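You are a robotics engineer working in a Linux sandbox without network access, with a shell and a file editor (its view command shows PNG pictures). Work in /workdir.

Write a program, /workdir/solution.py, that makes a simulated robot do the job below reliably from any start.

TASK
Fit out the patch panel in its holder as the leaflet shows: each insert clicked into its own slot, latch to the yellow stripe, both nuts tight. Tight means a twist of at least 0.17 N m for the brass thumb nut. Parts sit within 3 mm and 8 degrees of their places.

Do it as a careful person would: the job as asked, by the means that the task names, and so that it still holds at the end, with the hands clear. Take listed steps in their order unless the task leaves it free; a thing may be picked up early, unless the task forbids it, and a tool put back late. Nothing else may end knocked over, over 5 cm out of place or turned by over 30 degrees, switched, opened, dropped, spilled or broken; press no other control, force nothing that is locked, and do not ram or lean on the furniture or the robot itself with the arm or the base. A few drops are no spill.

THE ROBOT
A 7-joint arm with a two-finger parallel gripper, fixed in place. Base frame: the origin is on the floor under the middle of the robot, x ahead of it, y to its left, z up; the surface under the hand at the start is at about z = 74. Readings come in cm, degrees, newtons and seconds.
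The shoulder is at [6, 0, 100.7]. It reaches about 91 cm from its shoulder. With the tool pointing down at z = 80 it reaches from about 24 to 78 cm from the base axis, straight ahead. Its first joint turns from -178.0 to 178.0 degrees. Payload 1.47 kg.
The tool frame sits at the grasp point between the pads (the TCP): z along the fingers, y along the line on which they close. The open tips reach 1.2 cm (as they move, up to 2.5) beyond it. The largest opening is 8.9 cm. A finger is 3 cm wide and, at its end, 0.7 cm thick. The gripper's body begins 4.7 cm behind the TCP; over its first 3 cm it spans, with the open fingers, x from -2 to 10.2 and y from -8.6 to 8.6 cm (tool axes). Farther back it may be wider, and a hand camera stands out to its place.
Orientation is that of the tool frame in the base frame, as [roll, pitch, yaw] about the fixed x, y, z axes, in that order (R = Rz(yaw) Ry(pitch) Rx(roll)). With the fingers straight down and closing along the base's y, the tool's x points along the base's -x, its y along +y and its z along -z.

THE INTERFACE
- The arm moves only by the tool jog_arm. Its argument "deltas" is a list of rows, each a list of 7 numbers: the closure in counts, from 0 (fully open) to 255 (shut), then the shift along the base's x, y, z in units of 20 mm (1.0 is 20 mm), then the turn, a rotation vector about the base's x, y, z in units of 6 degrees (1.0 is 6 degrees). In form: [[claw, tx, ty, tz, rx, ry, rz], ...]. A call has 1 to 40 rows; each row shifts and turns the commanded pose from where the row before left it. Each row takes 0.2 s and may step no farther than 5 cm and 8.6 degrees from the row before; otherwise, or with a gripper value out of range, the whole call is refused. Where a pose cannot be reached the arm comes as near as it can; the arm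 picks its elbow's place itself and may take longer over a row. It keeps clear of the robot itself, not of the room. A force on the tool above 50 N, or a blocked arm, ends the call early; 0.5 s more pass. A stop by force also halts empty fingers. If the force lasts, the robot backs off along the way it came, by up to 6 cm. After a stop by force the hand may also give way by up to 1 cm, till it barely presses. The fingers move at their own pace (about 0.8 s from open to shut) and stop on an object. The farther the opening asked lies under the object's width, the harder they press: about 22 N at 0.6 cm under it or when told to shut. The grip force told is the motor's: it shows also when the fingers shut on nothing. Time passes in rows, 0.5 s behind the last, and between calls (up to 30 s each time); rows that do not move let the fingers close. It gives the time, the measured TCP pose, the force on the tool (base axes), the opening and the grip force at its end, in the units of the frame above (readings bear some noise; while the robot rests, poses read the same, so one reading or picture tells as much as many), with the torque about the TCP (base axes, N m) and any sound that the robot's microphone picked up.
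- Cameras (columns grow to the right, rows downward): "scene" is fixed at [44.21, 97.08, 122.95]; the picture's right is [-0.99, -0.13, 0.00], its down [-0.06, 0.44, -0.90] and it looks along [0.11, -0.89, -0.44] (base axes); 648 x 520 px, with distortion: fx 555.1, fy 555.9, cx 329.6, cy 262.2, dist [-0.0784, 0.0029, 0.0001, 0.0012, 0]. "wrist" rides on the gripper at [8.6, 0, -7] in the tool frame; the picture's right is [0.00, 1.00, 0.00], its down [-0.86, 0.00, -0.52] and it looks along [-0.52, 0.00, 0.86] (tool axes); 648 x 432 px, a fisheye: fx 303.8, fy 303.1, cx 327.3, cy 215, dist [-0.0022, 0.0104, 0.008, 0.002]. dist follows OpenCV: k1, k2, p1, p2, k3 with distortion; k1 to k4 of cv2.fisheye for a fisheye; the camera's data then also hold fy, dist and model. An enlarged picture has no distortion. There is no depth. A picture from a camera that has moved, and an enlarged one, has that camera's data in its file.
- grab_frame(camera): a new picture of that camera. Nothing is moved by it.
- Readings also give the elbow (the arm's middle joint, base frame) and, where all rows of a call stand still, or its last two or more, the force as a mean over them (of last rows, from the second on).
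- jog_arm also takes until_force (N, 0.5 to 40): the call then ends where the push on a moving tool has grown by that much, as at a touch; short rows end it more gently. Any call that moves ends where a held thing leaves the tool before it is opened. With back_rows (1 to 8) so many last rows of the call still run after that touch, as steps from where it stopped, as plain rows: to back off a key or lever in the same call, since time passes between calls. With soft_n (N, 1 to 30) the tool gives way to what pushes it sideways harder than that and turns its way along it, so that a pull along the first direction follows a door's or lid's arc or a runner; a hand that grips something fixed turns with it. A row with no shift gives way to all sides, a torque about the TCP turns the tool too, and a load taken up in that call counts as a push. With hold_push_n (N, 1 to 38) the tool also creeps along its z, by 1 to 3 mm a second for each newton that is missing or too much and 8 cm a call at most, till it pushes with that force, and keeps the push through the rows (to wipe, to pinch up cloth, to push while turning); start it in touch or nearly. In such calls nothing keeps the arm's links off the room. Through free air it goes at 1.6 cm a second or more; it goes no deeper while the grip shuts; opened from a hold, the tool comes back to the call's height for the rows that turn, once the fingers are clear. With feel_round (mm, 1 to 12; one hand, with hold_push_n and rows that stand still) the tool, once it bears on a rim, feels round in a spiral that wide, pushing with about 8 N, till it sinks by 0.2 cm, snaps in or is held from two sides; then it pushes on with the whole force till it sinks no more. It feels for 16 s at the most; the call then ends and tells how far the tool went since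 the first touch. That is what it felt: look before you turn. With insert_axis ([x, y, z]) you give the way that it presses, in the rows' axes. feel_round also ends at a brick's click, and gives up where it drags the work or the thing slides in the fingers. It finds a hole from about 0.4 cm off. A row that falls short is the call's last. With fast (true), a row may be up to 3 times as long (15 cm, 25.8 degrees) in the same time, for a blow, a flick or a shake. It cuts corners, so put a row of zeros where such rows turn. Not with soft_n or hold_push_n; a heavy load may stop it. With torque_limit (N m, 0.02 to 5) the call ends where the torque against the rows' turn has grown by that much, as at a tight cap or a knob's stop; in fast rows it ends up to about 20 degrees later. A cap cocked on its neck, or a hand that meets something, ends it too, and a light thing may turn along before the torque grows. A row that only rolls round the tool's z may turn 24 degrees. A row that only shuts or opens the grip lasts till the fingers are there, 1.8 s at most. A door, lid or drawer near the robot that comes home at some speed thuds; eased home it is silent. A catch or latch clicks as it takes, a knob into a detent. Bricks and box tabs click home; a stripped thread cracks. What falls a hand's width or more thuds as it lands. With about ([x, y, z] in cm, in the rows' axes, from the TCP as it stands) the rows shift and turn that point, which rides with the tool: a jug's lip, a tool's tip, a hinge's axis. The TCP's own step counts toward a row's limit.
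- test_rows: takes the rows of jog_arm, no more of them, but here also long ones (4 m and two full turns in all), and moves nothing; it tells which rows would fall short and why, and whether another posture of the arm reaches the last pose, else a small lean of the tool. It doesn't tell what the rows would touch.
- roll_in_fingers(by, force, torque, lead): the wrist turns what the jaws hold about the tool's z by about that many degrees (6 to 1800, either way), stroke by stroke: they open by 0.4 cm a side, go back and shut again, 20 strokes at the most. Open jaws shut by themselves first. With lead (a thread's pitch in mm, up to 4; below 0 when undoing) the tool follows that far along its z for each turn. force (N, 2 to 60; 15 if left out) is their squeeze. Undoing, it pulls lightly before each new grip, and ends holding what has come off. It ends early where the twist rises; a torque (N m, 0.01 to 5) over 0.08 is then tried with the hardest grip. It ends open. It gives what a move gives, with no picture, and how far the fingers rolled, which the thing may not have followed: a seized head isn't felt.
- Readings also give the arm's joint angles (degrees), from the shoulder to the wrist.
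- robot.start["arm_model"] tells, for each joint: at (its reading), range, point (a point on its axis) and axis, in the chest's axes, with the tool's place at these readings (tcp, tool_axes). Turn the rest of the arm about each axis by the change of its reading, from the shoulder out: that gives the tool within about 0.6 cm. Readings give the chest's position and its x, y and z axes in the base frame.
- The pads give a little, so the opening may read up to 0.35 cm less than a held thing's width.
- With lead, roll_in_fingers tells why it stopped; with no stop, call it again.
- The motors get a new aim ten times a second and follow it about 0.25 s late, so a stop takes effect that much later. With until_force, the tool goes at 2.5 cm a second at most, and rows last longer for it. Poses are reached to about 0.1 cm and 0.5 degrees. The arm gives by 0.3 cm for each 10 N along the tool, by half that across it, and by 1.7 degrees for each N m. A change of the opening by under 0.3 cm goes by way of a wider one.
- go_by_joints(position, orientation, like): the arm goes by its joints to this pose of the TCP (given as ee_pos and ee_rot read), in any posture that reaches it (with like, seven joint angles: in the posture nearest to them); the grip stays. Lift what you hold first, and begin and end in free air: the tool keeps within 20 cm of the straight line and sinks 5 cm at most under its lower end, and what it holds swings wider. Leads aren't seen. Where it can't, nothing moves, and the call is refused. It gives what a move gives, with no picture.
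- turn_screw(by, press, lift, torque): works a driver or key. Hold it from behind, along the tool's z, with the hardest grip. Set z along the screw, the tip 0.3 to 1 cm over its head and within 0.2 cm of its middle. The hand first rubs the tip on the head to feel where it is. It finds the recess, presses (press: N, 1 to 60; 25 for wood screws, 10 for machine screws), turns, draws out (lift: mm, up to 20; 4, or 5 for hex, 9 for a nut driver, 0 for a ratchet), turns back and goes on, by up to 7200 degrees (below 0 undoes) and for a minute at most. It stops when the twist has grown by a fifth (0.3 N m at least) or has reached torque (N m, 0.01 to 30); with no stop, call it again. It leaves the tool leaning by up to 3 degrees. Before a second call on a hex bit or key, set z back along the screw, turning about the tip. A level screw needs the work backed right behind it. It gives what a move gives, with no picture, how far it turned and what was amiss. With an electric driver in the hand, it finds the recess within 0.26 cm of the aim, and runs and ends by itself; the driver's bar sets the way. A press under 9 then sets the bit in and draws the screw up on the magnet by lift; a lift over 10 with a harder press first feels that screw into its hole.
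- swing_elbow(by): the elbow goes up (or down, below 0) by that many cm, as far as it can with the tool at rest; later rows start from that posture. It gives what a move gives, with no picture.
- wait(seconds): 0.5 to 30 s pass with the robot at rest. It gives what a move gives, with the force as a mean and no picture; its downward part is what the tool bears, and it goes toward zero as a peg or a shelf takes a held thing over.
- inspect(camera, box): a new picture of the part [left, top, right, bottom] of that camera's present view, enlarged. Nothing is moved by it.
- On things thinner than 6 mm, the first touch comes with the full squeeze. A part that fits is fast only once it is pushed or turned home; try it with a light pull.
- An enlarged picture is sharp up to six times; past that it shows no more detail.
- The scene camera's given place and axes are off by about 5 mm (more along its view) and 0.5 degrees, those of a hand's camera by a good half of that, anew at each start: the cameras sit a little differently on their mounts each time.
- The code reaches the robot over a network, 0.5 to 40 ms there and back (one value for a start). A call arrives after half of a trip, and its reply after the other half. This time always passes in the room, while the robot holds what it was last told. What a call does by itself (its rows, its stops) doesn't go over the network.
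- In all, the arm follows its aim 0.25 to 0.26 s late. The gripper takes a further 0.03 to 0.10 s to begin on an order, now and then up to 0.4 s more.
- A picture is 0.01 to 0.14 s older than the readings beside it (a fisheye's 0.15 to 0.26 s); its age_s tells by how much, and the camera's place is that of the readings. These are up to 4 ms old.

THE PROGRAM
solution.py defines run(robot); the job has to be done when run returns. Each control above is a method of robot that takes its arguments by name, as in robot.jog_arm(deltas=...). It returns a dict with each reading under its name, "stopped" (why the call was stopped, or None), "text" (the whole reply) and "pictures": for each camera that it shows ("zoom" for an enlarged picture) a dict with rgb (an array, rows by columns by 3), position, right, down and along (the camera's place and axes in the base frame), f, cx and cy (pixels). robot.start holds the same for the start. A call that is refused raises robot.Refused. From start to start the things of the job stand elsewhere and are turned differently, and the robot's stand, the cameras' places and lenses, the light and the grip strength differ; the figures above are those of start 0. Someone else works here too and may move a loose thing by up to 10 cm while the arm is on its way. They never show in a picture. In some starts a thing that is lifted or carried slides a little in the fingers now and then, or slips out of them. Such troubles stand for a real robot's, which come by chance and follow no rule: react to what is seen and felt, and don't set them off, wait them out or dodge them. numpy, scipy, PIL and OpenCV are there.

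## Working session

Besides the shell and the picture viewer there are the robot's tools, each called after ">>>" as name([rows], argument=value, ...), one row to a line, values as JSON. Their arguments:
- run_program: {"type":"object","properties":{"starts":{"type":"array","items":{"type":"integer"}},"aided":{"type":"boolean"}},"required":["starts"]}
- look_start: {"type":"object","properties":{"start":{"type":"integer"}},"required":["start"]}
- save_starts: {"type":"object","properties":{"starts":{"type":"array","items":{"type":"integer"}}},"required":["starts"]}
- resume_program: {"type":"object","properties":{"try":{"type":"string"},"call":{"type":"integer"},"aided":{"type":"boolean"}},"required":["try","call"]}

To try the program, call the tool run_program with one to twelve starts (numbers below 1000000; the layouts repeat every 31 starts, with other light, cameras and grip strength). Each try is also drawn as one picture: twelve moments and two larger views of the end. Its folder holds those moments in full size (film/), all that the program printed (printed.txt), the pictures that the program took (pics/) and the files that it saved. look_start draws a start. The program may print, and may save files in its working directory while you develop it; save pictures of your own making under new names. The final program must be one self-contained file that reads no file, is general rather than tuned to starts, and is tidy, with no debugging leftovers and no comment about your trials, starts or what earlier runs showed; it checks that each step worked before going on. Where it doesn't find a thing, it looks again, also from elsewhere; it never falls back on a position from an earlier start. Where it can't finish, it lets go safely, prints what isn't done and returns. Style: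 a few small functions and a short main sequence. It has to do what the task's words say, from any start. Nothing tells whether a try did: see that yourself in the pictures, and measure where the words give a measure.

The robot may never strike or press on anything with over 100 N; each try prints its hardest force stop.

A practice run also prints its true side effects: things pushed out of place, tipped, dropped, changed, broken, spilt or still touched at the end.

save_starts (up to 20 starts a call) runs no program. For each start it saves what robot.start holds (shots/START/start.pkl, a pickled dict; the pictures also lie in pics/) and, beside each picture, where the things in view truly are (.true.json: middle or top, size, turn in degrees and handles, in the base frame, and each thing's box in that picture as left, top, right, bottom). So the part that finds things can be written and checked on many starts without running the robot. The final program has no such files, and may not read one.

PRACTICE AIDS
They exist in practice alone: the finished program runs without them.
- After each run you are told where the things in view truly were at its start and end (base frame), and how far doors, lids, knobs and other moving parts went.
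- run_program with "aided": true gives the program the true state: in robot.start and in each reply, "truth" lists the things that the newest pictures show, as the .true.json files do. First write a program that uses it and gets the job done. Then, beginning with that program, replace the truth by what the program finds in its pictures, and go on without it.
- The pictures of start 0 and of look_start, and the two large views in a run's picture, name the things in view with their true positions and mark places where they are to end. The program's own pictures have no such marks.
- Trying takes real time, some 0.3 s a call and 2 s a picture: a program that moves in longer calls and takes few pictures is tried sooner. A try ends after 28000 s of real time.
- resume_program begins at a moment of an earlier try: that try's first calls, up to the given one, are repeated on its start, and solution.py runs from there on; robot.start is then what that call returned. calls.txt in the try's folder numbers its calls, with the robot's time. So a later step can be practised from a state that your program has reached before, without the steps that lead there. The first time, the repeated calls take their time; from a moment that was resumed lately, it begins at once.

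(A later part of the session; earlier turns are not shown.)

>>> run_program(starts=[198,199,200,201,202,203,204,205], aided=true)

```text
start 198: the program ran to its end; ended at 619 s after 188 calls; force stops 0; side effects: none; picture: runs/022_start198/film.png
truly, at the start (base frame, cm): cable bar middle [44.6, 5.8, 74.5], turned 79.0 degrees; long spacer middle [43.3, 26.5, 75.8], turned -158.0 degrees; long spacer middle [58.7, 37.0, 75.8], turned 110.0 degrees; blue keystone jack middle [58.9, 14.4, 75.6], turned -135.0 degrees; yellow keystone jack middle [77.0, 36.0, 75.6], turned -134.0 degrees; blank insert middle [75.3, 7.8, 75.2], turned -56.0 degrees; red keystone jack middle [72.1, 43.0, 75.6], turned 125.0 degrees; green keystone jack middle [71.2, -1.0, 75.6], turned 38.0 degrees; white keystone jack middle [56.1, 25.2, 75.6], turned 174.0 degrees; blank insert middle [45.6, 36.4, 75.2], turned 141.0 degrees; orange keystone jack middle [74.1, 23.7, 75.6], turned -77.0 degrees; brass thumb nut middle [57.6, 29.9, 74.7], turned -135.0 degrees; brass thumb nut middle [52.0, 19.6, 74.7], turned 52.0 degrees
truly, at the end (base frame, cm): cable bar middle [44.6, 5.8, 74.5], turned 79.0 degrees; long spacer middle [43.3, 26.5, 75.8], turned -158.0 degrees; long spacer middle [58.7, 37.0, 75.8], turned 110.0 degrees; blue keystone jack middle [58.9, 14.4, 75.6], turned -135.0 degrees; yellow keystone jack middle [67.6, 27.3, 77.0], turned -90.0 degrees; blank insert middle [75.3, 7.8, 75.2], turned -56.0 degrees; red keystone jack middle [67.6, 22.3, 77.0], turned -90.0 degrees; green keystone jack middle [71.2, -1.0, 75.6], turned 38.0 degrees; white keystone jack middle [56.1, 25.2, 75.6], turned 174.0 degrees; blank insert middle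 [72.2, 24.8, 74.8], turned -113.0 degrees; orange keystone jack middle [74.8, 23.6, 75.6], turned -93.0 degrees; brass thumb nut middle [57.6, 29.9, 74.7], turned -135.0 degrees; brass thumb nut middle [52.0, 19.6, 74.7], turned 52.0 degrees; patch panel middle [67.6, 21.1, 78.6], turned -90.0 degrees; patch panel leaflet middle [90.7, 10.5, 87.3], turned -95.0 degrees; first orange patch plug middle [69.1, -17.7, 74.5], turned -90.0 degrees
truly, parts that move: first orange patch plug latch turns from 0 (shut) to 8 (open) degrees: -0 at the start, -0 to -0 on the way, -0 at the end
yellow jack: the fingers are empty
blank: the fingers are empty
blank: the blank cannot be reached
blank: the blank cannot be reached
blank: the blank cannot be reached
blank: the blank cannot be reached
blank: the blank cannot be reached
Stopped: the blank could not be fitted.
Not done: blank, blank, spacer, spacer, bar, nut, nut.
calls 188 sim 619.1 real 1490 cpu 387 MB 383

start 199: the program ran to its end; ended at 1573 s after 661 calls; force stops 0; side effects: none; picture: runs/022_start199/film.png
truly, at the start (base frame, cm): cable bar middle [48.2, 19.8, 74.5], turned 105.0 degrees; long spacer middle [70.0, 26.4, 75.8], turned 106.0 degrees; long spacer middle [67.7, -1.7, 75.8], turned -61.0 degrees; blue keystone jack middle [53.5, 0.8, 75.6], turned -101.0 degrees; yellow keystone jack middle [58.5, 39.4, 75.6], turned 54.0 degrees; blank insert middle [70.5, 2.5, 75.2], turned -110.0 degrees; red keystone jack middle [41.0, 0.4, 75.6], turned 31.0 degrees; green keystone jack middle [59.0, -8.8, 75.6], turned 56.0 degrees; white keystone jack middle [71.9, 18.6, 75.6], turned -57.0 degrees; blank insert middle [65.2, 39.7, 75.2], turned 63.0 degrees; orange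 keystone jack middle [78.6, 44.0, 75.6], turned 95.0 degrees; brass thumb nut middle [51.1, 40.3, 74.7], turned -163.0 degrees; brass thumb nut middle [56.3, -3.3, 74.7], turned -93.0 degrees
truly, at the end (base frame, cm): cable bar middle [62.6, 16.0, 80.3], turned 90.0 degrees; long spacer middle [62.6, 27.4, 78.0], turned 70.0 degrees; long spacer middle [62.6, 4.8, 78.0], turned -117.0 degrees; blue keystone jack middle [52.0, 1.7, 75.6], turned -109.0 degrees; yellow keystone jack middle [62.6, 22.3, 77.0], turned -90.0 degrees; blank insert middle [62.6, 19.8, 76.6], turned -90.0 degrees; red keystone jack middle [62.6, 17.3, 77.0], turned -90.0 degrees; green keystone jack middle [60.5, -9.8, 75.6], turned 25.0 degrees; white keystone jack middle [71.9, 18.6, 75.6], turned -57.0 degrees; blank insert middle [62.6, 9.8, 76.6], turned -90.0 degrees; orange keystone jack middle [78.6, 44.0, 75.6], turned 95.0 degrees; brass thumb nut middle [62.5, 27.4, 81.5], turned 59.0 degrees; brass thumb nut middle [62.6, 4.8, 81.5], turned -8.0 degrees; patch panel middle [62.5, 16.1, 78.6], turned -90.0 degrees; patch panel leaflet middle [85.6, 8.3, 87.3], turned -88.0 degrees; first orange patch plug latch middle [65.5, -22.7, 75.0], turned to -0.0 degrees (shut 0.0, open 8.0)
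truly, parts that move: first orange patch plug latch turns from 0 (shut) to 8 (open) degrees: -0 at the start, -0 to -0 on the way, -0 at the end
blank: the fingers are empty
blank: the fingers are empty
spacer: the fingers are empty
bar: the fingers are empty
nut: the fingers are empty
nut: the fingers are empty
calls 661 sim 1573.3 real 2671 cpu 485 MB 386

start 200: the program ran to its end; ended at 1006 s after 354 calls; force stops 0; side effects: none; picture: runs/022_start200/film.png
truly, at the start (base frame, cm): cable bar middle [42.4, 28.5, 74.5], turned -72.0 degrees; long spacer middle [67.3, 36.2, 75.8], turned -49.0 degrees; long spacer middle [54.5, 12.0, 75.8], turned 39.0 degrees; blue keystone jack middle [49.8, 23.2, 75.6], turned 158.0 degrees; yellow keystone jack middle [56.4, 47.6, 75.6], turned -33.0 degrees; blank insert middle [61.7, -0.7, 75.2], turned 119.0 degrees; red keystone jack middle [54.3, 20.1, 75.6], turned 76.0 degrees; green keystone jack middle [56.2, 6.6, 75.6], turned -30.0 degrees; white keystone jack middle [68.7, 7.4, 75.6], turned -99.0 degrees; blank insert middle [52.8, 35.2, 75.2], turned 4.0 degrees; orange keystone jack middle [54.0, 27.5, 75.6], turned 130.0 degrees; brass thumb nut middle [66.7, 44.0, 74.7], turned -18.0 degrees; brass thumb nut middle [65.7, -7.3, 74.7], turned 141.0 degrees; patch panel middle [62.5, 26.0, 78.6], turned -90.0 degrees
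truly, at the end (base frame, cm): cable bar middle [42.4, 28.5, 74.5], turned -72.0 degrees; long spacer middle [62.5, 37.4, 78.0], turned -133.0 degrees; long spacer middle [54.5, 12.0, 75.8], turned 39.0 degrees; blue keystone jack middle [49.8, 23.2, 75.6], turned 158.0 degrees; yellow keystone jack middle [62.6, 32.3, 77.0], turned -89.0 degrees; blank insert middle [62.6, 29.8, 76.6], turned -90.0 degrees; red keystone jack middle [62.6, 27.3, 77.0], turned -90.0 degrees; green keystone jack middle [56.2, 6.6, 75.6], turned -30.0 degrees; white keystone jack middle [68.7, 7.4, 75.6], turned -99.0 degrees; blank insert middle [62.6, 19.8, 76.6], turned -90.0 degrees; orange keystone jack middle [54.0, 27.5, 75.6], turned 130.0 degrees; brass thumb nut middle [66.7, 44.0, 74.7], turned -18.0 degrees; brass thumb nut middle [65.7, -7.3, 74.7], turned 141.0 degrees; patch panel middle [62.5, 26.1, 78.6], turned -90.0 degrees; patch panel leaflet middle [85.2, 23.1, 87.3], turned -100.0 degrees
truly, parts that move: first orange patch plug latch turns from 0 (shut) to 8 (open) degrees: -0 at the start, -0 to -0 on the way, -0 at the end
yellow jack: the fingers are empty
blank: the fingers are empty
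blank: the fingers are empty
spacer: the fingers are empty
spacer: the spacer cannot be reached
spacer: the spacer cannot be reached
spacer: the spacer cannot be reached
spacer: the spacer cannot be reached
spacer: the spacer cannot be reached
Stopped: the spacer could not be fitted.
Not done: spacer, spacer, bar, nut, nut.
calls 354 sim 1006.2 real 1904 cpu 427 MB 387

start 201: the program ran to its end; ended at 729 s after 283 calls; force stops 0; side effects: none; picture: runs/022_start201/film.png
truly, at the start (base frame, cm): cable bar middle [53.5, 17.3, 74.5], turned -90.0 degrees; long spacer middle [63.3, 33.5, 75.8], turned -108.0 degrees; long spacer middle [74.0, -13.0, 75.8], turned 57.0 degrees; blue keystone jack middle [45.0, 18.5, 75.6], turned 81.0 degrees; yellow keystone jack middle [48.8, 11.1, 75.6], turned -79.0 degrees; blank insert middle [68.5, -0.2, 75.2], turned -127.0 degrees; red keystone jack middle [55.7, -2.6, 75.6], turned -179.0 degrees; green keystone jack middle [36.6, -3.7, 75.6], turned 135.0 degrees; white keystone jack middle [41.3, 8.7, 75.6], turned -18.0 degrees; blank insert middle [60.4, 44.9, 75.2], turned 55.0 degrees; orange keystone jack middle [57.4, 16.2, 75.6], turned 60.0 degrees; brass thumb nut middle [71.9, 34.7, 74.7], turned -29.0 degrees; brass thumb nut middle [50.8, -16.2, 74.7], turned 140.0 degrees
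truly, at the end (base frame, cm): cable bar middle [53.5, 17.3, 74.5], turned -90.0 degrees; long spacer middle [62.4, 27.4, 78.0], turned -140.0 degrees; long spacer middle [75.5, -15.1, 74.6], turned 39.0 degrees; blue keystone jack middle [45.0, 18.5, 75.6], turned 81.0 degrees; yellow keystone jack middle [62.6, 22.3, 77.0], turned -90.0 degrees; blank insert middle [62.6, 19.8, 76.6], turned -90.0 degrees; red keystone jack middle [62.6, 17.3, 77.0], turned -90.0 degrees; green keystone jack middle [36.6, -3.7, 75.6], turned 135.0 degrees; white keystone jack middle [41.3, 8.7, 75.6], turned -18.0 degrees; blank insert middle [62.6, 9.8, 76.6], turned -89.0 degrees; orange keystone jack middle [57.4, 16.2, 75.6], turned 60.0 degrees; brass thumb nut middle [71.9, 34.7, 74.7], turned -29.0 degrees; brass thumb nut middle [50.8, -16.2, 74.7], turned 140.0 degrees; patch panel middle [62.5, 16.1, 78.6], turned -90.0 degrees; patch panel leaflet middle [88.3, 15.6, 87.3], turned -98.0 degrees
truly, parts that move: first orange patch plug latch turns from 0 (shut) to 8 (open) degrees: -0 at the start, -0 to -0 on the way, -0 at the end
blank: the fingers are empty
spacer: the fingers are empty
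spacer: the spacer cannot be reached
spacer: the spacer cannot be reached
spacer: the spacer cannot be reached
spacer: the spacer cannot be reached
spacer: the spacer cannot be reached
Stopped: the spacer could not be fitted.
Not done: spacer, spacer, bar, nut, nut.
calls 283 sim 728.5 real 1372 cpu 266 MB 382

start 202: the program ran to its end; ended at 1082 s after 404 calls; force stops 0; side effects: none; picture: runs/022_start202/film.png
truly, at the start (base frame, cm): cable bar middle [45.1, 21.8, 74.5], turned 0.0 degrees; long spacer middle [60.3, 30.0, 75.8], turned 6.0 degrees; long spacer middle [61.4, 2.0, 75.8], turned -76.0 degrees; blue keystone jack middle [68.8, -16.5, 75.6], turned -177.0 degrees; yellow keystone jack middle [61.2, 25.8, 75.6], turned -102.0 degrees; blank insert middle [73.6, -10.9, 75.2], turned -31.0 degrees; red keystone jack middle [65.7, 35.9, 75.6], turned -103.0 degrees; green keystone jack middle [55.1, 14.0, 75.6], turned 59.0 degrees; white keystone jack middle [52.5, 6.3, 75.6], turned 89.0 degrees; blank insert middle [74.5, 21.0, 75.2], turned 98.0 degrees; orange keystone jack middle [53.8, 29.4, 75.6], turned 173.0 degrees; brass thumb nut middle [59.7, 14.8, 74.7], turned 146.0 degrees; brass thumb nut middle [44.5, -7.2, 74.7], turned 1.0 degrees; patch panel middle [67.5, 11.0, 78.6], turned -90.0 degrees
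truly, at the end (base frame, cm): cable bar middle [67.4, 11.1, 80.3], turned -90.0 degrees; long spacer middle [67.4, 22.4, 78.0], turned -50.0 degrees; long spacer middle [67.5, -0.2, 78.0], turned 0.0 degrees; blue keystone jack middle [68.8, -16.5, 75.6], turned -177.0 degrees; yellow keystone jack middle [67.5, 17.3, 77.0], turned -90.0 degrees; blank insert middle [67.5, 14.8, 76.6], turned -90.0 degrees; red keystone jack middle [67.5, 12.3, 77.0], turned -90.0 degrees; green keystone jack middle [53.5, 13.2, 75.6], turned -1.0 degrees; white keystone jack middle [52.4, 6.3, 75.6], turned 88.0 degrees; blank insert middle [67.5, 4.8, 76.6], turned -90.0 degrees; orange keystone jack middle [53.8, 29.4, 75.6], turned 173.0 degrees; brass thumb nut middle [67.4, 22.4, 82.1], turned 64.0 degrees; brass thumb nut middle [44.5, -7.2, 74.7], turned 1.0 degrees; patch panel middle [67.4, 11.1, 78.6], turned -90.0 degrees; patch panel leaflet middle [88.9, -0.4, 87.3], turned -93.0 degrees
truly, parts that move: first orange patch plug latch turns from 0 (shut) to 8 (open) degrees: -0 at the start, -0 to -0 on the way, -0 at the end
blank: the fingers are empty
blank: the fingers are empty
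spacer: the fingers are empty
bar: the fingers are empty
nut: the fingers are empty
nut: the nut cannot be reached
nut: the nut cannot be reached
nut: the nut cannot be reached
nut: the nut cannot be reached
nut: the nut cannot be reached
Stopped: the nut could not be fitted.
Not done: nut, nut.
calls 404 sim 1081.7 real 2118 cpu 487 MB 392

start 203: the program ran to its end; ended at 1297 s after 522 calls; force stops 0; side effects: none; picture: runs/022_start203/film.png
truly, at the start (base frame, cm): cable bar middle [54.3, 31.0, 74.5], turned -90.0 degrees; long spacer middle [44.5, 26.6, 75.8], turned -31.0 degrees; long spacer middle [54.1, 14.3, 75.8], turned 23.0 degrees; blue keystone jack middle [80.8, -4.0, 75.6], turned -39.0 degrees; yellow keystone jack middle [40.3, 14.7, 75.6], turned -177.0 degrees; blank insert middle [47.5, 13.7, 75.2], turned -131.0 degrees; red keystone jack middle [39.5, 27.9, 75.6], turned 9.0 degrees; green keystone jack middle [60.5, 5.6, 75.6], turned 140.0 degrees; white keystone jack middle [73.8, 3.0, 75.6], turned -116.0 degrees; blank insert middle [68.2, 45.5, 75.2], turned -125.0 degrees; orange keystone jack middle [50.7, 53.9, 75.6], turned 26.0 degrees; brass thumb nut middle [47.9, 18.7, 74.7], turned -158.0 degrees; brass thumb nut middle [68.0, 12.1, 74.7], turned -29.0 degrees; orange patch lead middle [54.5, -17.3, 74.3]; first orange patch plug middle [64.1, -12.7, 74.5], turned -90.0 degrees; first orange patch plug latch middle [65.5, -12.7, 75.0], turned to -0.0 degrees (shut 0.0, open 8.0)
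truly, at the end (base frame, cm): cable bar middle [62.5, 26.1, 80.3], turned -90.0 degrees; long spacer middle [62.6, 14.8, 78.0], turned -23.0 degrees; long spacer middle [62.5, 37.4, 78.0], turned 15.0 degrees; blue keystone jack middle [80.8, -4.0, 75.6], turned -39.0 degrees; yellow keystone jack middle [62.6, 32.3, 77.0], turned -90.0 degrees; blank insert middle [62.6, 29.8, 76.6], turned -89.0 degrees; red keystone jack middle [62.6, 27.3, 77.0], turned -90.0 degrees; green keystone jack middle [60.5, 5.6, 75.6], turned 140.0 degrees; white keystone jack middle [73.8, 3.0, 75.6], turned -116.0 degrees; blank insert middle [62.6, 19.8, 76.6], turned -90.0 degrees; orange keystone jack middle [50.7, 53.9, 75.6], turned 26.0 degrees; brass thumb nut middle [62.5, 37.4, 81.5], turned 121.0 degrees; brass thumb nut middle [62.6, 14.8, 81.5], turned -87.0 degrees; patch panel middle [62.5, 26.1, 78.6], turned -90.0 degrees; patch panel leaflet middle [86.3, 28.2, 87.3], turned -93.0 degrees; first orange patch plug latch middle [65.5, -12.7, 75.0], turned to -0.0 degrees (shut 0.0, open 8.0)
truly, parts that move: first orange patch plug latch turns from 0 (shut) to 8 (open) degrees: -0 at the start, -0 to -0 on the way, -0 at the end; second orange patch plug latch turns from 0 (shut) to 8 (open) degrees: -0 at the start, -0 to -0 on the way, -0 at the end
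red jack: the fingers are empty
blank: the fingers are empty
blank: the blank cannot be reached
bar: the fingers are empty
nut: the fingers are empty
nut: the fingers are empty
calls 522 sim 1296.8 real 2511 cpu 549 MB 390

start 204: the program ran to its end; ended at 915 s after 326 calls; force stops 0; side effects: none; picture: runs/022_start204/film.png
truly, at the start (base frame, cm): cable bar middle [58.1, 1.6, 74.5], turned 178.0 degrees; long spacer middle [72.8, 42.5, 75.8], turned 59.0 degrees; long spacer middle [75.9, -1.8, 75.8], turned -21.0 degrees; blue keystone jack middle [71.3, -4.1, 75.6], turned 153.0 degrees; yellow keystone jack middle [50.0, 24.6, 75.6], turned -11.0 degrees; blank insert middle [41.8, 5.4, 75.2], turned 145.0 degrees; red keystone jack middle [40.6, 38.6, 75.6], turned 151.0 degrees; green keystone jack middle [58.9, 25.9, 75.6], turned 110.0 degrees; white keystone jack middle [75.4, 16.5, 75.6], turned 120.0 degrees; blank insert middle [39.2, 27.7, 75.2], turned -131.0 degrees; orange keystone jack middle [56.6, 41.8, 75.6], turned -133.0 degrees; brass thumb nut middle [74.5, 29.2, 74.7], turned 140.0 degrees; brass thumb nut middle [56.3, 13.9, 74.7], turned 90.0 degrees; patch panel middle [67.5, 21.0, 78.6], turned -90.0 degrees
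truly, at the end (base frame, cm): cable bar middle [67.4, 21.0, 80.3], turned -90.0 degrees; long spacer middle [67.4, 9.7, 78.0], turned 17.0 degrees; long spacer middle [67.4, 32.3, 78.0], turned -3.0 degrees; blue keystone jack middle [71.3, -4.1, 75.6], turned 153.0 degrees; yellow keystone jack middle [67.5, 27.3, 77.0], turned -90.0 degrees; blank insert middle [67.5, 24.8, 76.6], turned -90.0 degrees; red keystone jack middle [67.5, 22.3, 77.0], turned -90.0 degrees; green keystone jack middle [58.9, 25.9, 75.6], turned 110.0 degrees; white keystone jack middle [75.4, 16.5, 75.6], turned 120.0 degrees; blank insert middle [67.5, 14.8, 76.6], turned -90.0 degrees; orange keystone jack middle [56.6, 41.8, 75.6], turned -133.0 degrees; brass thumb nut middle [74.5, 29.2, 74.7], turned 140.0 degrees; brass thumb nut middle [56.3, 13.9, 74.7], turned 90.0 degrees; patch panel middle [67.4, 21.0, 78.6], turned -90.0 degrees; patch panel leaflet middle [92.6, 23.9, 87.3], turned -94.0 degrees
truly, parts that move: first orange patch plug latch turns from 0 (shut) to 8 (open) degrees: -0 at the start, -0 to -0 on the way, -0 at the end
blank: the fingers are empty
spacer: the fingers are empty
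bar: the fingers are empty
bar: the bar cannot be reached
bar: the fingers touched something beside the bar
bar: the fingers touched something beside the bar
bar: the fingers touched something beside the bar
bar: the bar cannot be reached
Stopped: the bar could not be fitted.
Not done: bar, nut, nut.
calls 326 sim 915.2 real 1836 cpu 414 MB 383

start 205: the program ran to its end; ended at 598 s after 173 calls; force stops 0; side effects: none; picture: runs/022_start205/film.png
truly, at the start (base frame, cm): cable bar middle [53.7, 23.9, 74.5], turned -81.0 degrees; long spacer middle [44.2, 35.2, 75.8], turned 163.0 degrees; long spacer middle [55.1, 7.8, 75.8], turned -95.0 degrees; blue keystone jack middle [56.5, -2.6, 75.6], turned 134.0 degrees; yellow keystone jack middle [51.0, 40.0, 75.6], turned 35.0 degrees; blank insert middle [69.0, 20.9, 75.2], turned 34.0 degrees; red keystone jack middle [44.1, 31.0, 75.6], turned 150.0 degrees; green keystone jack middle [70.3, 26.3, 75.6], turned -154.0 degrees; white keystone jack middle [43.5, -0.9, 75.6], turned 136.0 degrees; blank insert middle [57.7, 43.7, 75.2], turned 41.0 degrees; orange keystone jack middle [46.8, 15.7, 75.6], turned -91.0 degrees; brass thumb nut middle [66.1, 41.9, 74.7], turned -167.0 degrees; brass thumb nut middle [35.1, 11.9, 74.7], turned 119.0 degrees; patch panel middle [62.5, 21.0, 78.6], turned -90.0 degrees
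truly, at the end (base frame, cm): cable bar middle [53.7, 23.9, 74.5], turned -81.0 degrees; long spacer middle [44.2, 35.2, 75.8], turned 163.0 degrees; long spacer middle [55.1, 7.8, 75.8], turned -95.0 degrees; blue keystone jack middle [56.5, -2.6, 75.6], turned 134.0 degrees; yellow keystone jack middle [62.5, 27.3, 77.0], turned -90.0 degrees; blank insert middle [69.0, 20.9, 75.2], turned 34.0 degrees; red keystone jack middle [62.5, 22.3, 77.0], turned -90.0 degrees; green keystone jack middle [70.3, 26.3, 75.6], turned -154.0 degrees; white keystone jack middle [43.5, -0.9, 75.6], turned 136.0 degrees; blank insert middle [62.3, 24.6, 76.9], turned -108.0 degrees; orange keystone jack middle [46.8, 15.7, 75.6], turned -91.0 degrees; brass thumb nut middle [66.1, 41.9, 74.7], turned -167.0 degrees; brass thumb nut middle [35.1, 11.9, 74.7], turned 119.0 degrees; patch panel middle [62.5, 21.1, 78.6], turned -90.0 degrees; patch panel leaflet middle [85.1, 24.6, 87.3], turned -86.0 degrees; first orange patch plug latch middle [65.5, -17.7, 75.0], turned to -0.0 degrees (shut 0.0, open 8.0)
truly, parts that move: first orange patch plug latch turns from 0 (shut) to 8 (open) degrees: -0 at the start, -0 to -0 on the way, -0 at the end; second orange patch plug latch turns from 0 (shut) to 8 (open) degrees: -0 at the start, -0 to -0 on the way, -0 at the end
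blank: the fingers are empty
blank: the blank cannot be reached
blank: the blank cannot be reached
blank: the blank cannot be reached
blank: the blank cannot be reached
blank: the blank cannot be reached
Stopped: the blank could not be fitted.
Not done: blank, blank, spacer, spacer, bar, nut, nut.
calls 173 sim 598.4 real 1753 cpu 534 MB 388
```

```bash
cd /workdir && cat > tmp/grab.sh <<'EOF'
#!/bin/bash
# grab.sh 022 -> data/r22
n=$1; o=data/r$((10#$n)); mkdir -p $o
for d in runs/${n}_start*; do s=${d##*start}; for f in $d/v*.pkl; do [ -f $f ] && cp $f $o/s${s}_$(basename $f); done; cp $d/log.txt $o/s${s}_log.txt; cp $d/calls.log $o/s${s}_calls.log; done 2>/dev/null; ls $o | wc -l
EOF
chmod +x tmp/grab.sh; tmp/grab.sh 022
for s in 198 200 201 202 204 205 203; do echo == $s; grep -v -E "sees|press|panel moved| over |close look|rest cost|FREE HAND" data/r22/s${s}_log.txt | sed 's/  */ /g' | cut -c1-120 | grep -m1 -B6 -A3 "cannot be"; done; grep -A12 "bar cannot" data/r22/s204_log.txt | sed 's/  */ /g' | cut -c1-120 | head -14
```

```text
542
== 198
 140 381 holds blank 1.23 of 1.2 [-0.02, 0.0, 3.84] twist 98.5
 141 387 DROPPED blank row 21 of 19
 142 389 TROUBLE the fingers are empty
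 147 396 NEWS [0.0, 0.0] [[-4.1, 4.3], [-2.7, 9.5]]
 156 419 FREE FIT [-3.7, 4.7, -1.4] tilt 96 m 0.46 w 248 4 views
 156 419 EX [-4.1, 4.3] blank ([0.03, 0.07, 0.06], 12.7, 'tilt', 97)
 156 419 TROUBLE the blank cannot be reached
 164 469 FREE FIT [-3.7, 4.7, -1.4] tilt 96 m 0.52 w 252 4 views
 164 469 EX [-3.7, 4.7] blank ([0.05, 0.06, 0.01], 2.3, 'tilt', 97)
 164 469 TROUBLE the blank cannot be reached
== 200
 291 820 holds spacer 1.39 of 1.4 [-0.04, 0.0, 4.5] twist 35.6
 292 824 DROPPED spacer row 16 of 16
 293 826 TROUBLE the fingers are empty
 297 837 NEWS [-21.0, 0.0] [[-10.4, 3.2]]
 306 860 FREE FIT [-11.4, 0.1, 1.8] tilt 1 m 0.63 w 220 4 views
 306 860 EX [-10.4, 3.2] spacer ([0.04, -0.0, 0.06], -106.1, 'tilt', 0)
 306 860 TROUBLE the spacer cannot be reached
 309 873 NEWS [-21.0, 0.0] [[-10.4, 3.3]]
 318 896 FREE FIT [-11.4, 0.1, 1.8] tilt 1 m 0.62 w 207 4 views
 318 896 EX [-10.4, 3.3] spacer ([0.04, -0.01, 0.04], -127.0, 'tilt', 0)
== 201
 219 546 holds spacer 1.37 of 1.4 [0.0, 0.0, 4.58] twist 106.9
 220 549 DROPPED spacer row 11 of 8
 221 551 TROUBLE the fingers are empty
 225 562 NEWS [-20.9, 0.1] [[-10.8, 1.1]]
 234 584 FREE FIT [-11.3, -0.0, 1.8] tilt 0 m 0.64 w 255 4 views
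 234 584 EX [-10.8, 1.1] spacer ([-0.03, -0.01, 0.09], -111.9, 'tilt', 0)
 234 584 TROUBLE the spacer cannot be reached
 237 597 NEWS [-20.9, 0.1] [[-10.8, 1.1]]
 246 619 FREE FIT [-11.3, 0.0, 1.7] tilt 0 m 0.63 w 258 4 views
 246 619 EX [-10.8, 1.1] spacer ([-0.01, -0.01, -0.01], -138.7, 'tilt', 0)
== 202
 340 886 holds nut 2.39 of 2.4 [-0.0, 0.0, 2.77] twist -104.3
 341 891 DROPPED nut row 14 of 12
 342 893 TROUBLE the fingers are empty
 347 900 NEWS [-21.0, 0.1] [[-8.5, 4.4]]
 356 923 FREE FIT [-11.3, 0.0, 5.9] tilt 3 m 0.79 w 224 4 views
 356 923 EX [-8.5, 4.4] nut ([0.04, 0.0, 0.01], 177.4, 'tilt', 0)
 356 923 TROUBLE the nut cannot be reached
 359 938 NEWS [-21.0, 0.1] [[-8.5, 4.4]]
 368 962 FREE FIT [-11.3, 0.1, 5.9] tilt 3 m 0.80 w 217 4 views
 368 962 EX [-8.5, 4.4] nut ([0.04, 0.01, 0.03], -100.5, 'tilt', 0)
== 204
 242 605 holds bar 1.41 of 1.4 [8.81, -0.0, 2.76] twist 7.7
 243 610 DROPPED bar row 18 of 16
 244 612 TROUBLE the fingers are empty
 249 618 NEWS [-21.0, 0.1] []
 258 641 FREE FIT [-0.4, 1.7, -1.0] tilt 28 m 0.42 w 968 4 views
 258 641 EX [-11.3, 0.1] bar ([1.7, 0.53, -5.02], 2.0, 'tilt', 0)
 258 641 TROUBLE the bar cannot be reached
 266 683 EX [-11.7, 1.5] None None
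 269 697 NEWS [-21.0, 0.1] []
 278 720 FREE FIT [-0.3, 1.5, 0.1] tilt 29 m 0.56 w 787 4 views
== 205
 86 209 DROPPED blank row 23 of 21
 87 211 TROUBLE the fingers are empty
 92 222 NEWS [0.0, -0.0] [[25.9, 16.0], [-3.6, 0.3]]
 101 251 EX [25.9, 16.0] None None
 109 291 FREE FIT [-3.5, -0.2, 0.7] tilt 69 m 0.48 w 262 4 views
 109 291 EX [-3.6, 0.3] blank ([-0.05, 0.01, 0.06], 2.8, 'tilt', 66)
 109 291 TROUBLE the blank cannot be reached
 112 324 NEWS [0.0, -0.0] [[-3.6, 0.4]]
 121 347 FREE FIT [-3.6, -0.2, 0.7] tilt 69 m 0.50 w 273 4 views
 121 347 EX [-3.6, 0.4] blank ([-0.05, 0.03, 0.07], 2.8, 'tilt', 66)
== 203
 154 433 holds blank 1.2 of 1.2 [-0.04, 0.0, 3.88] twist -24.4
 155 437 DROPPED blank row 12 of 9
 156 439 TROUBLE the fingers are empty
 161 447 NEWS [0.1, 0.0] [[-4.0, 0.8]]
 170 469 FREE FIT [-4.0, 0.2, 1.0] tilt 37 m 0.55 w 277 4 views
 170 469 EX [-4.0, 0.8] blank ([-0.1, 0.2, -0.02], -178.8, 'tilt', 38)
 170 469 TROUBLE the blank cannot be reached
 173 502 NEWS [0.1, 0.0] [[-4.0, 0.9]]
 182 524 FREE FIT [-3.8, 0.3, 1.0] tilt 36 m 0.56 w 289 4 views
 182 524 EX [-4.0, 0.9] blank ([0.03, 0.06, 0.01], -0.7, 'tilt', 38)
 258 641 TROUBLE the bar cannot be reached
 258 641 FREE HAND None 8.9
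 266 683 EX [-11.7, 1.5] None None
 269 697 NEWS [-21.0, 0.1] []
 278 720 FREE FIT [-0.3, 1.5, 0.1] tilt 29 m 0.56 w 787 4 views
 278 720 EX [-11.7, 1.5] bar ([1.55, 0.45, -3.95], 1.3, 'tilt', 0)
 281 755 TROUBLE the fingers touched something beside the bar
 281 755 FREE HAND None 1.47
 285 762 NEWS [-21.0, 0.1] []
 294 785 FREE FIT [-0.4, 1.5, 0.3] tilt 28 m 0.46 w 719 4 views
 294 785 EX [-11.6, 1.5] bar ([1.47, 0.47, -3.73], 1.1, 'tilt', 0)
 297 820 TROUBLE the fingers touched something beside the bar
 297 820 FREE HAND None 1.49
--
```

```bash
cd /workdir && cat build.sh && wc -l src/*.py && cat src/a_geom.py src/b_view.py
```

```text
#!/bin/bash
# usage: build.sh [final | extra files...]   (default: the program with the debug wrapper)
cd /workdir
if [ "$1" = final ]; then cat src/[a-w]_*.py src/z_*.py > solution.py
else cat src/[a-w]_*.py src/z_*.py src/y_debug.py "$@" > solution.py; fi
python -c "import ast,sys;ast.parse(open('solution.py').read())" && wc -l solution.py
python -m pyflakes solution.py 2>/dev/null | head
  109 src/a_geom.py
   53 src/b_view.py
  396 src/c_parts.py
  114 src/d_panel.py
  173 src/e_arm.py
  175 src/f_cell.py
  246 src/g_pick.py
  127 src/h_fit.py
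  169 src/i_lost.py
   33 src/x_data.py
   75 src/y_debug.py
   41 src/z_main.py
 1711 total
"""Fits out the keystone patch panel as its leaflet shows.

The hand camera finds the panel and is calibrated on the panel's print. Parts are found by
fitting edge models to enlarged pictures. Each part is looked at again before it is gripped
and once more in the fingers, right over its place. Lengths are in cm, angles in degrees.
"""
from contextlib import suppress
from dataclasses import dataclass, replace
from functools import lru_cache
from itertools import combinations, product

import cv2
import numpy as np
from scipy import ndimage
from scipy.optimize import least_squares
from scipy.spatial.transform import Rotation

# The panel's frame lies in the middle of its top: x from slot 1 to slot 8, y to the stripe.
SLOT_X = 2.5 * np.arange(8) - 8.75
STUD_X = (-11.3, 11.3)
STUD_HEIGHT = 5.8
PANEL_HEIGHT = 2.2
STRIPE_END, STRIPE_NEAR, STRIPE_FAR = 10.0, 1.5, 1.9
# Each printed digit: its centroid from its slot's middle, and its area.
DIGITS = np.array([[0.034, -1.664, 0.19], [0.006, -1.676, 0.28], [0.006, -1.679, 0.26],
                   [0.021, -1.671, 0.27], [-0.002, -1.668, 0.29], [-0.008, -1.672, 0.32],
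                   [-0.013, -1.607, 0.21], [-0.008, -1.661, 0.32]])
TABLE_ABOUT = 74.0

# The leaflet: each part in its turn, and where it sits on the panel (x, z).
INSERTS = (("red jack", 4), ("yellow jack", 2), ("blue jack", 1), ("orange jack", 8),
           ("white jack", 6), ("green jack", 5), ("blank", 3), ("blank", 7))
STEPS = ([(name, SLOT_X[slot - 1], -0.9) for name, slot in INSERTS]
         + [("spacer", x, 0.0) for x in STUD_X] + [("bar", STUD_X[0], 3.6)]
         + [("nut", x, 4.6) for x in STUD_X])

# The robot.
SHOULDER = np.array([6.0, 0.0, 100.7])
ARM_LENGTH, WRIST_OFFSET, TOOL_LENGTH = 63.9, 7.6, 24.7
CAMERA = np.array([8.6, 0, -7.0])
TIP = 2.53
SHUT = 255


class Trouble(Exception):
    """A step did not work."""


# ---------------------------------------------------------------- poses

def pose(at=(0, 0, 0), yaw=0.0, pitch=0.0, roll=0.0):
    T = np.eye(4)
    T[:3, :3] = Rotation.from_euler("xyz", [roll, pitch, yaw], degrees=True).as_matrix()
    T[:3, 3] = at
    return T


def nudge(values):
    """The pose of a shift and a rotation vector."""
    T = pose(values[:3])
    T[:3, :3] = Rotation.from_rotvec(values[3:6], degrees=True).as_matrix()
    return T


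def inverse(T):
    return np.linalg.inv(T)


def place(T, points):
    return np.asarray(points, float) @ T[:3, :3].T + T[:3, 3]


def raised(T, by):
    return pose((0, 0, by)) @ T


def upright(T, z=None):
    """T without its tilt, and at that height if one is given."""
    return pose((*T[:2, 3], T[2, 3] if z is None else z), heading(T[:3, 0]))


def turn_of(T):
    return Rotation.from_matrix(T[:3, :3]).as_rotvec(degrees=True)


def heading(vector):
    return np.degrees(np.arctan2(vector[1], vector[0]))


def wrapped(angle):
    return (angle + 180) % 360 - 180


def unit(vectors):
    return vectors / (np.linalg.norm(vectors, axis=-1, keepdims=True) + 1e-9)


def apart(A, B):
    """How far two poses lie from each other, seen from above."""
    return np.linalg.norm(A[:2, 3] - B[:2, 3])


def sample(image, pixels):
    """The image's values at these pixels, interpolated."""
    grid = np.float32(pixels).reshape(-1, pixels.shape[-2], 2)
    values = cv2.remap(image, grid, None, cv2.INTER_LINEAR, borderMode=cv2.BORDER_REPLICATE)
    return values.reshape(pixels.shape[:-1] + image.shape[2:])


# ---------------------------------------------------------------- pictures

class View:
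    """A picture with its camera; `mount` corrects the camera's stated place."""

    def __init__(self, picture, mount=np.eye(4)):
        self.data = picture
        self.rgb = np.float32(picture["rgb"])
        self.stated = pose(picture["position"])
        axes = np.transpose([picture["right"], picture["down"], picture["along"]])
        self.stated[:3, :3] = Rotation.from_matrix(axes).as_matrix()
        self.camera = self.stated @ mount

    @property
    def eye(self):
        return self.camera[:3, 3]

    def project(self, points, camera=None):
        data = self.data
        local = place(inverse(self.camera if camera is None else camera), points)
        flat = local[..., :2] / np.maximum(local[..., 2:], 1e-3)
        if data.get("model") == "fisheye":
            radius = np.linalg.norm(flat, axis=-1, keepdims=True) + 1e-9
            angle = np.arctan(radius)
            flat *= angle * np.polyval([*data["dist"][::-1], 1], angle ** 2) / radius
        return flat * [data["f"], data.get("fy", data["f"])] + [data["cx"], data["cy"]]

    def ground(self, pixels, z):
        """Where the rays through these pixels of an enlarged picture meet the height z."""
        flat = (np.asarray(pixels, float) - [self.data["cx"], self.data["cy"]]) / self.data["f"]
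        rays = np.insert(flat, 2, 1, axis=-1) @ self.camera[:3, :3].T
        return self.eye + rays * (z - self.eye[2]) / np.minimum(rays[..., 2:], -1e-3)

    def shows(self, pixels, margin=3):
        size = np.array(self.rgb.shape[1::-1])
        return np.all((pixels >= margin) & (pixels < size - margin), axis=-1)

    def scale(self, point):
        """Pixels to the cm at that point."""
        return self.data["f"] / place(inverse(self.camera), point)[2]

    def flatten(self, frame, xs, ys):
        """The picture as it lies on a grid in that frame's plane, and where it is shown."""
        points = np.stack([*np.meshgrid(xs, ys), np.zeros((len(ys), len(xs)))], axis=-1)
        pixels = self.project(place(frame, points))
        return sample(self.rgb, pixels), self.shows(pixels)


def yellowness(rgb):
    return (np.minimum(rgb[..., 0], 1.3 * rgb[..., 1]) - rgb[..., 2]
            - 2 * np.maximum(rgb[..., 0] - 1.45 * rgb[..., 1], 0))
```

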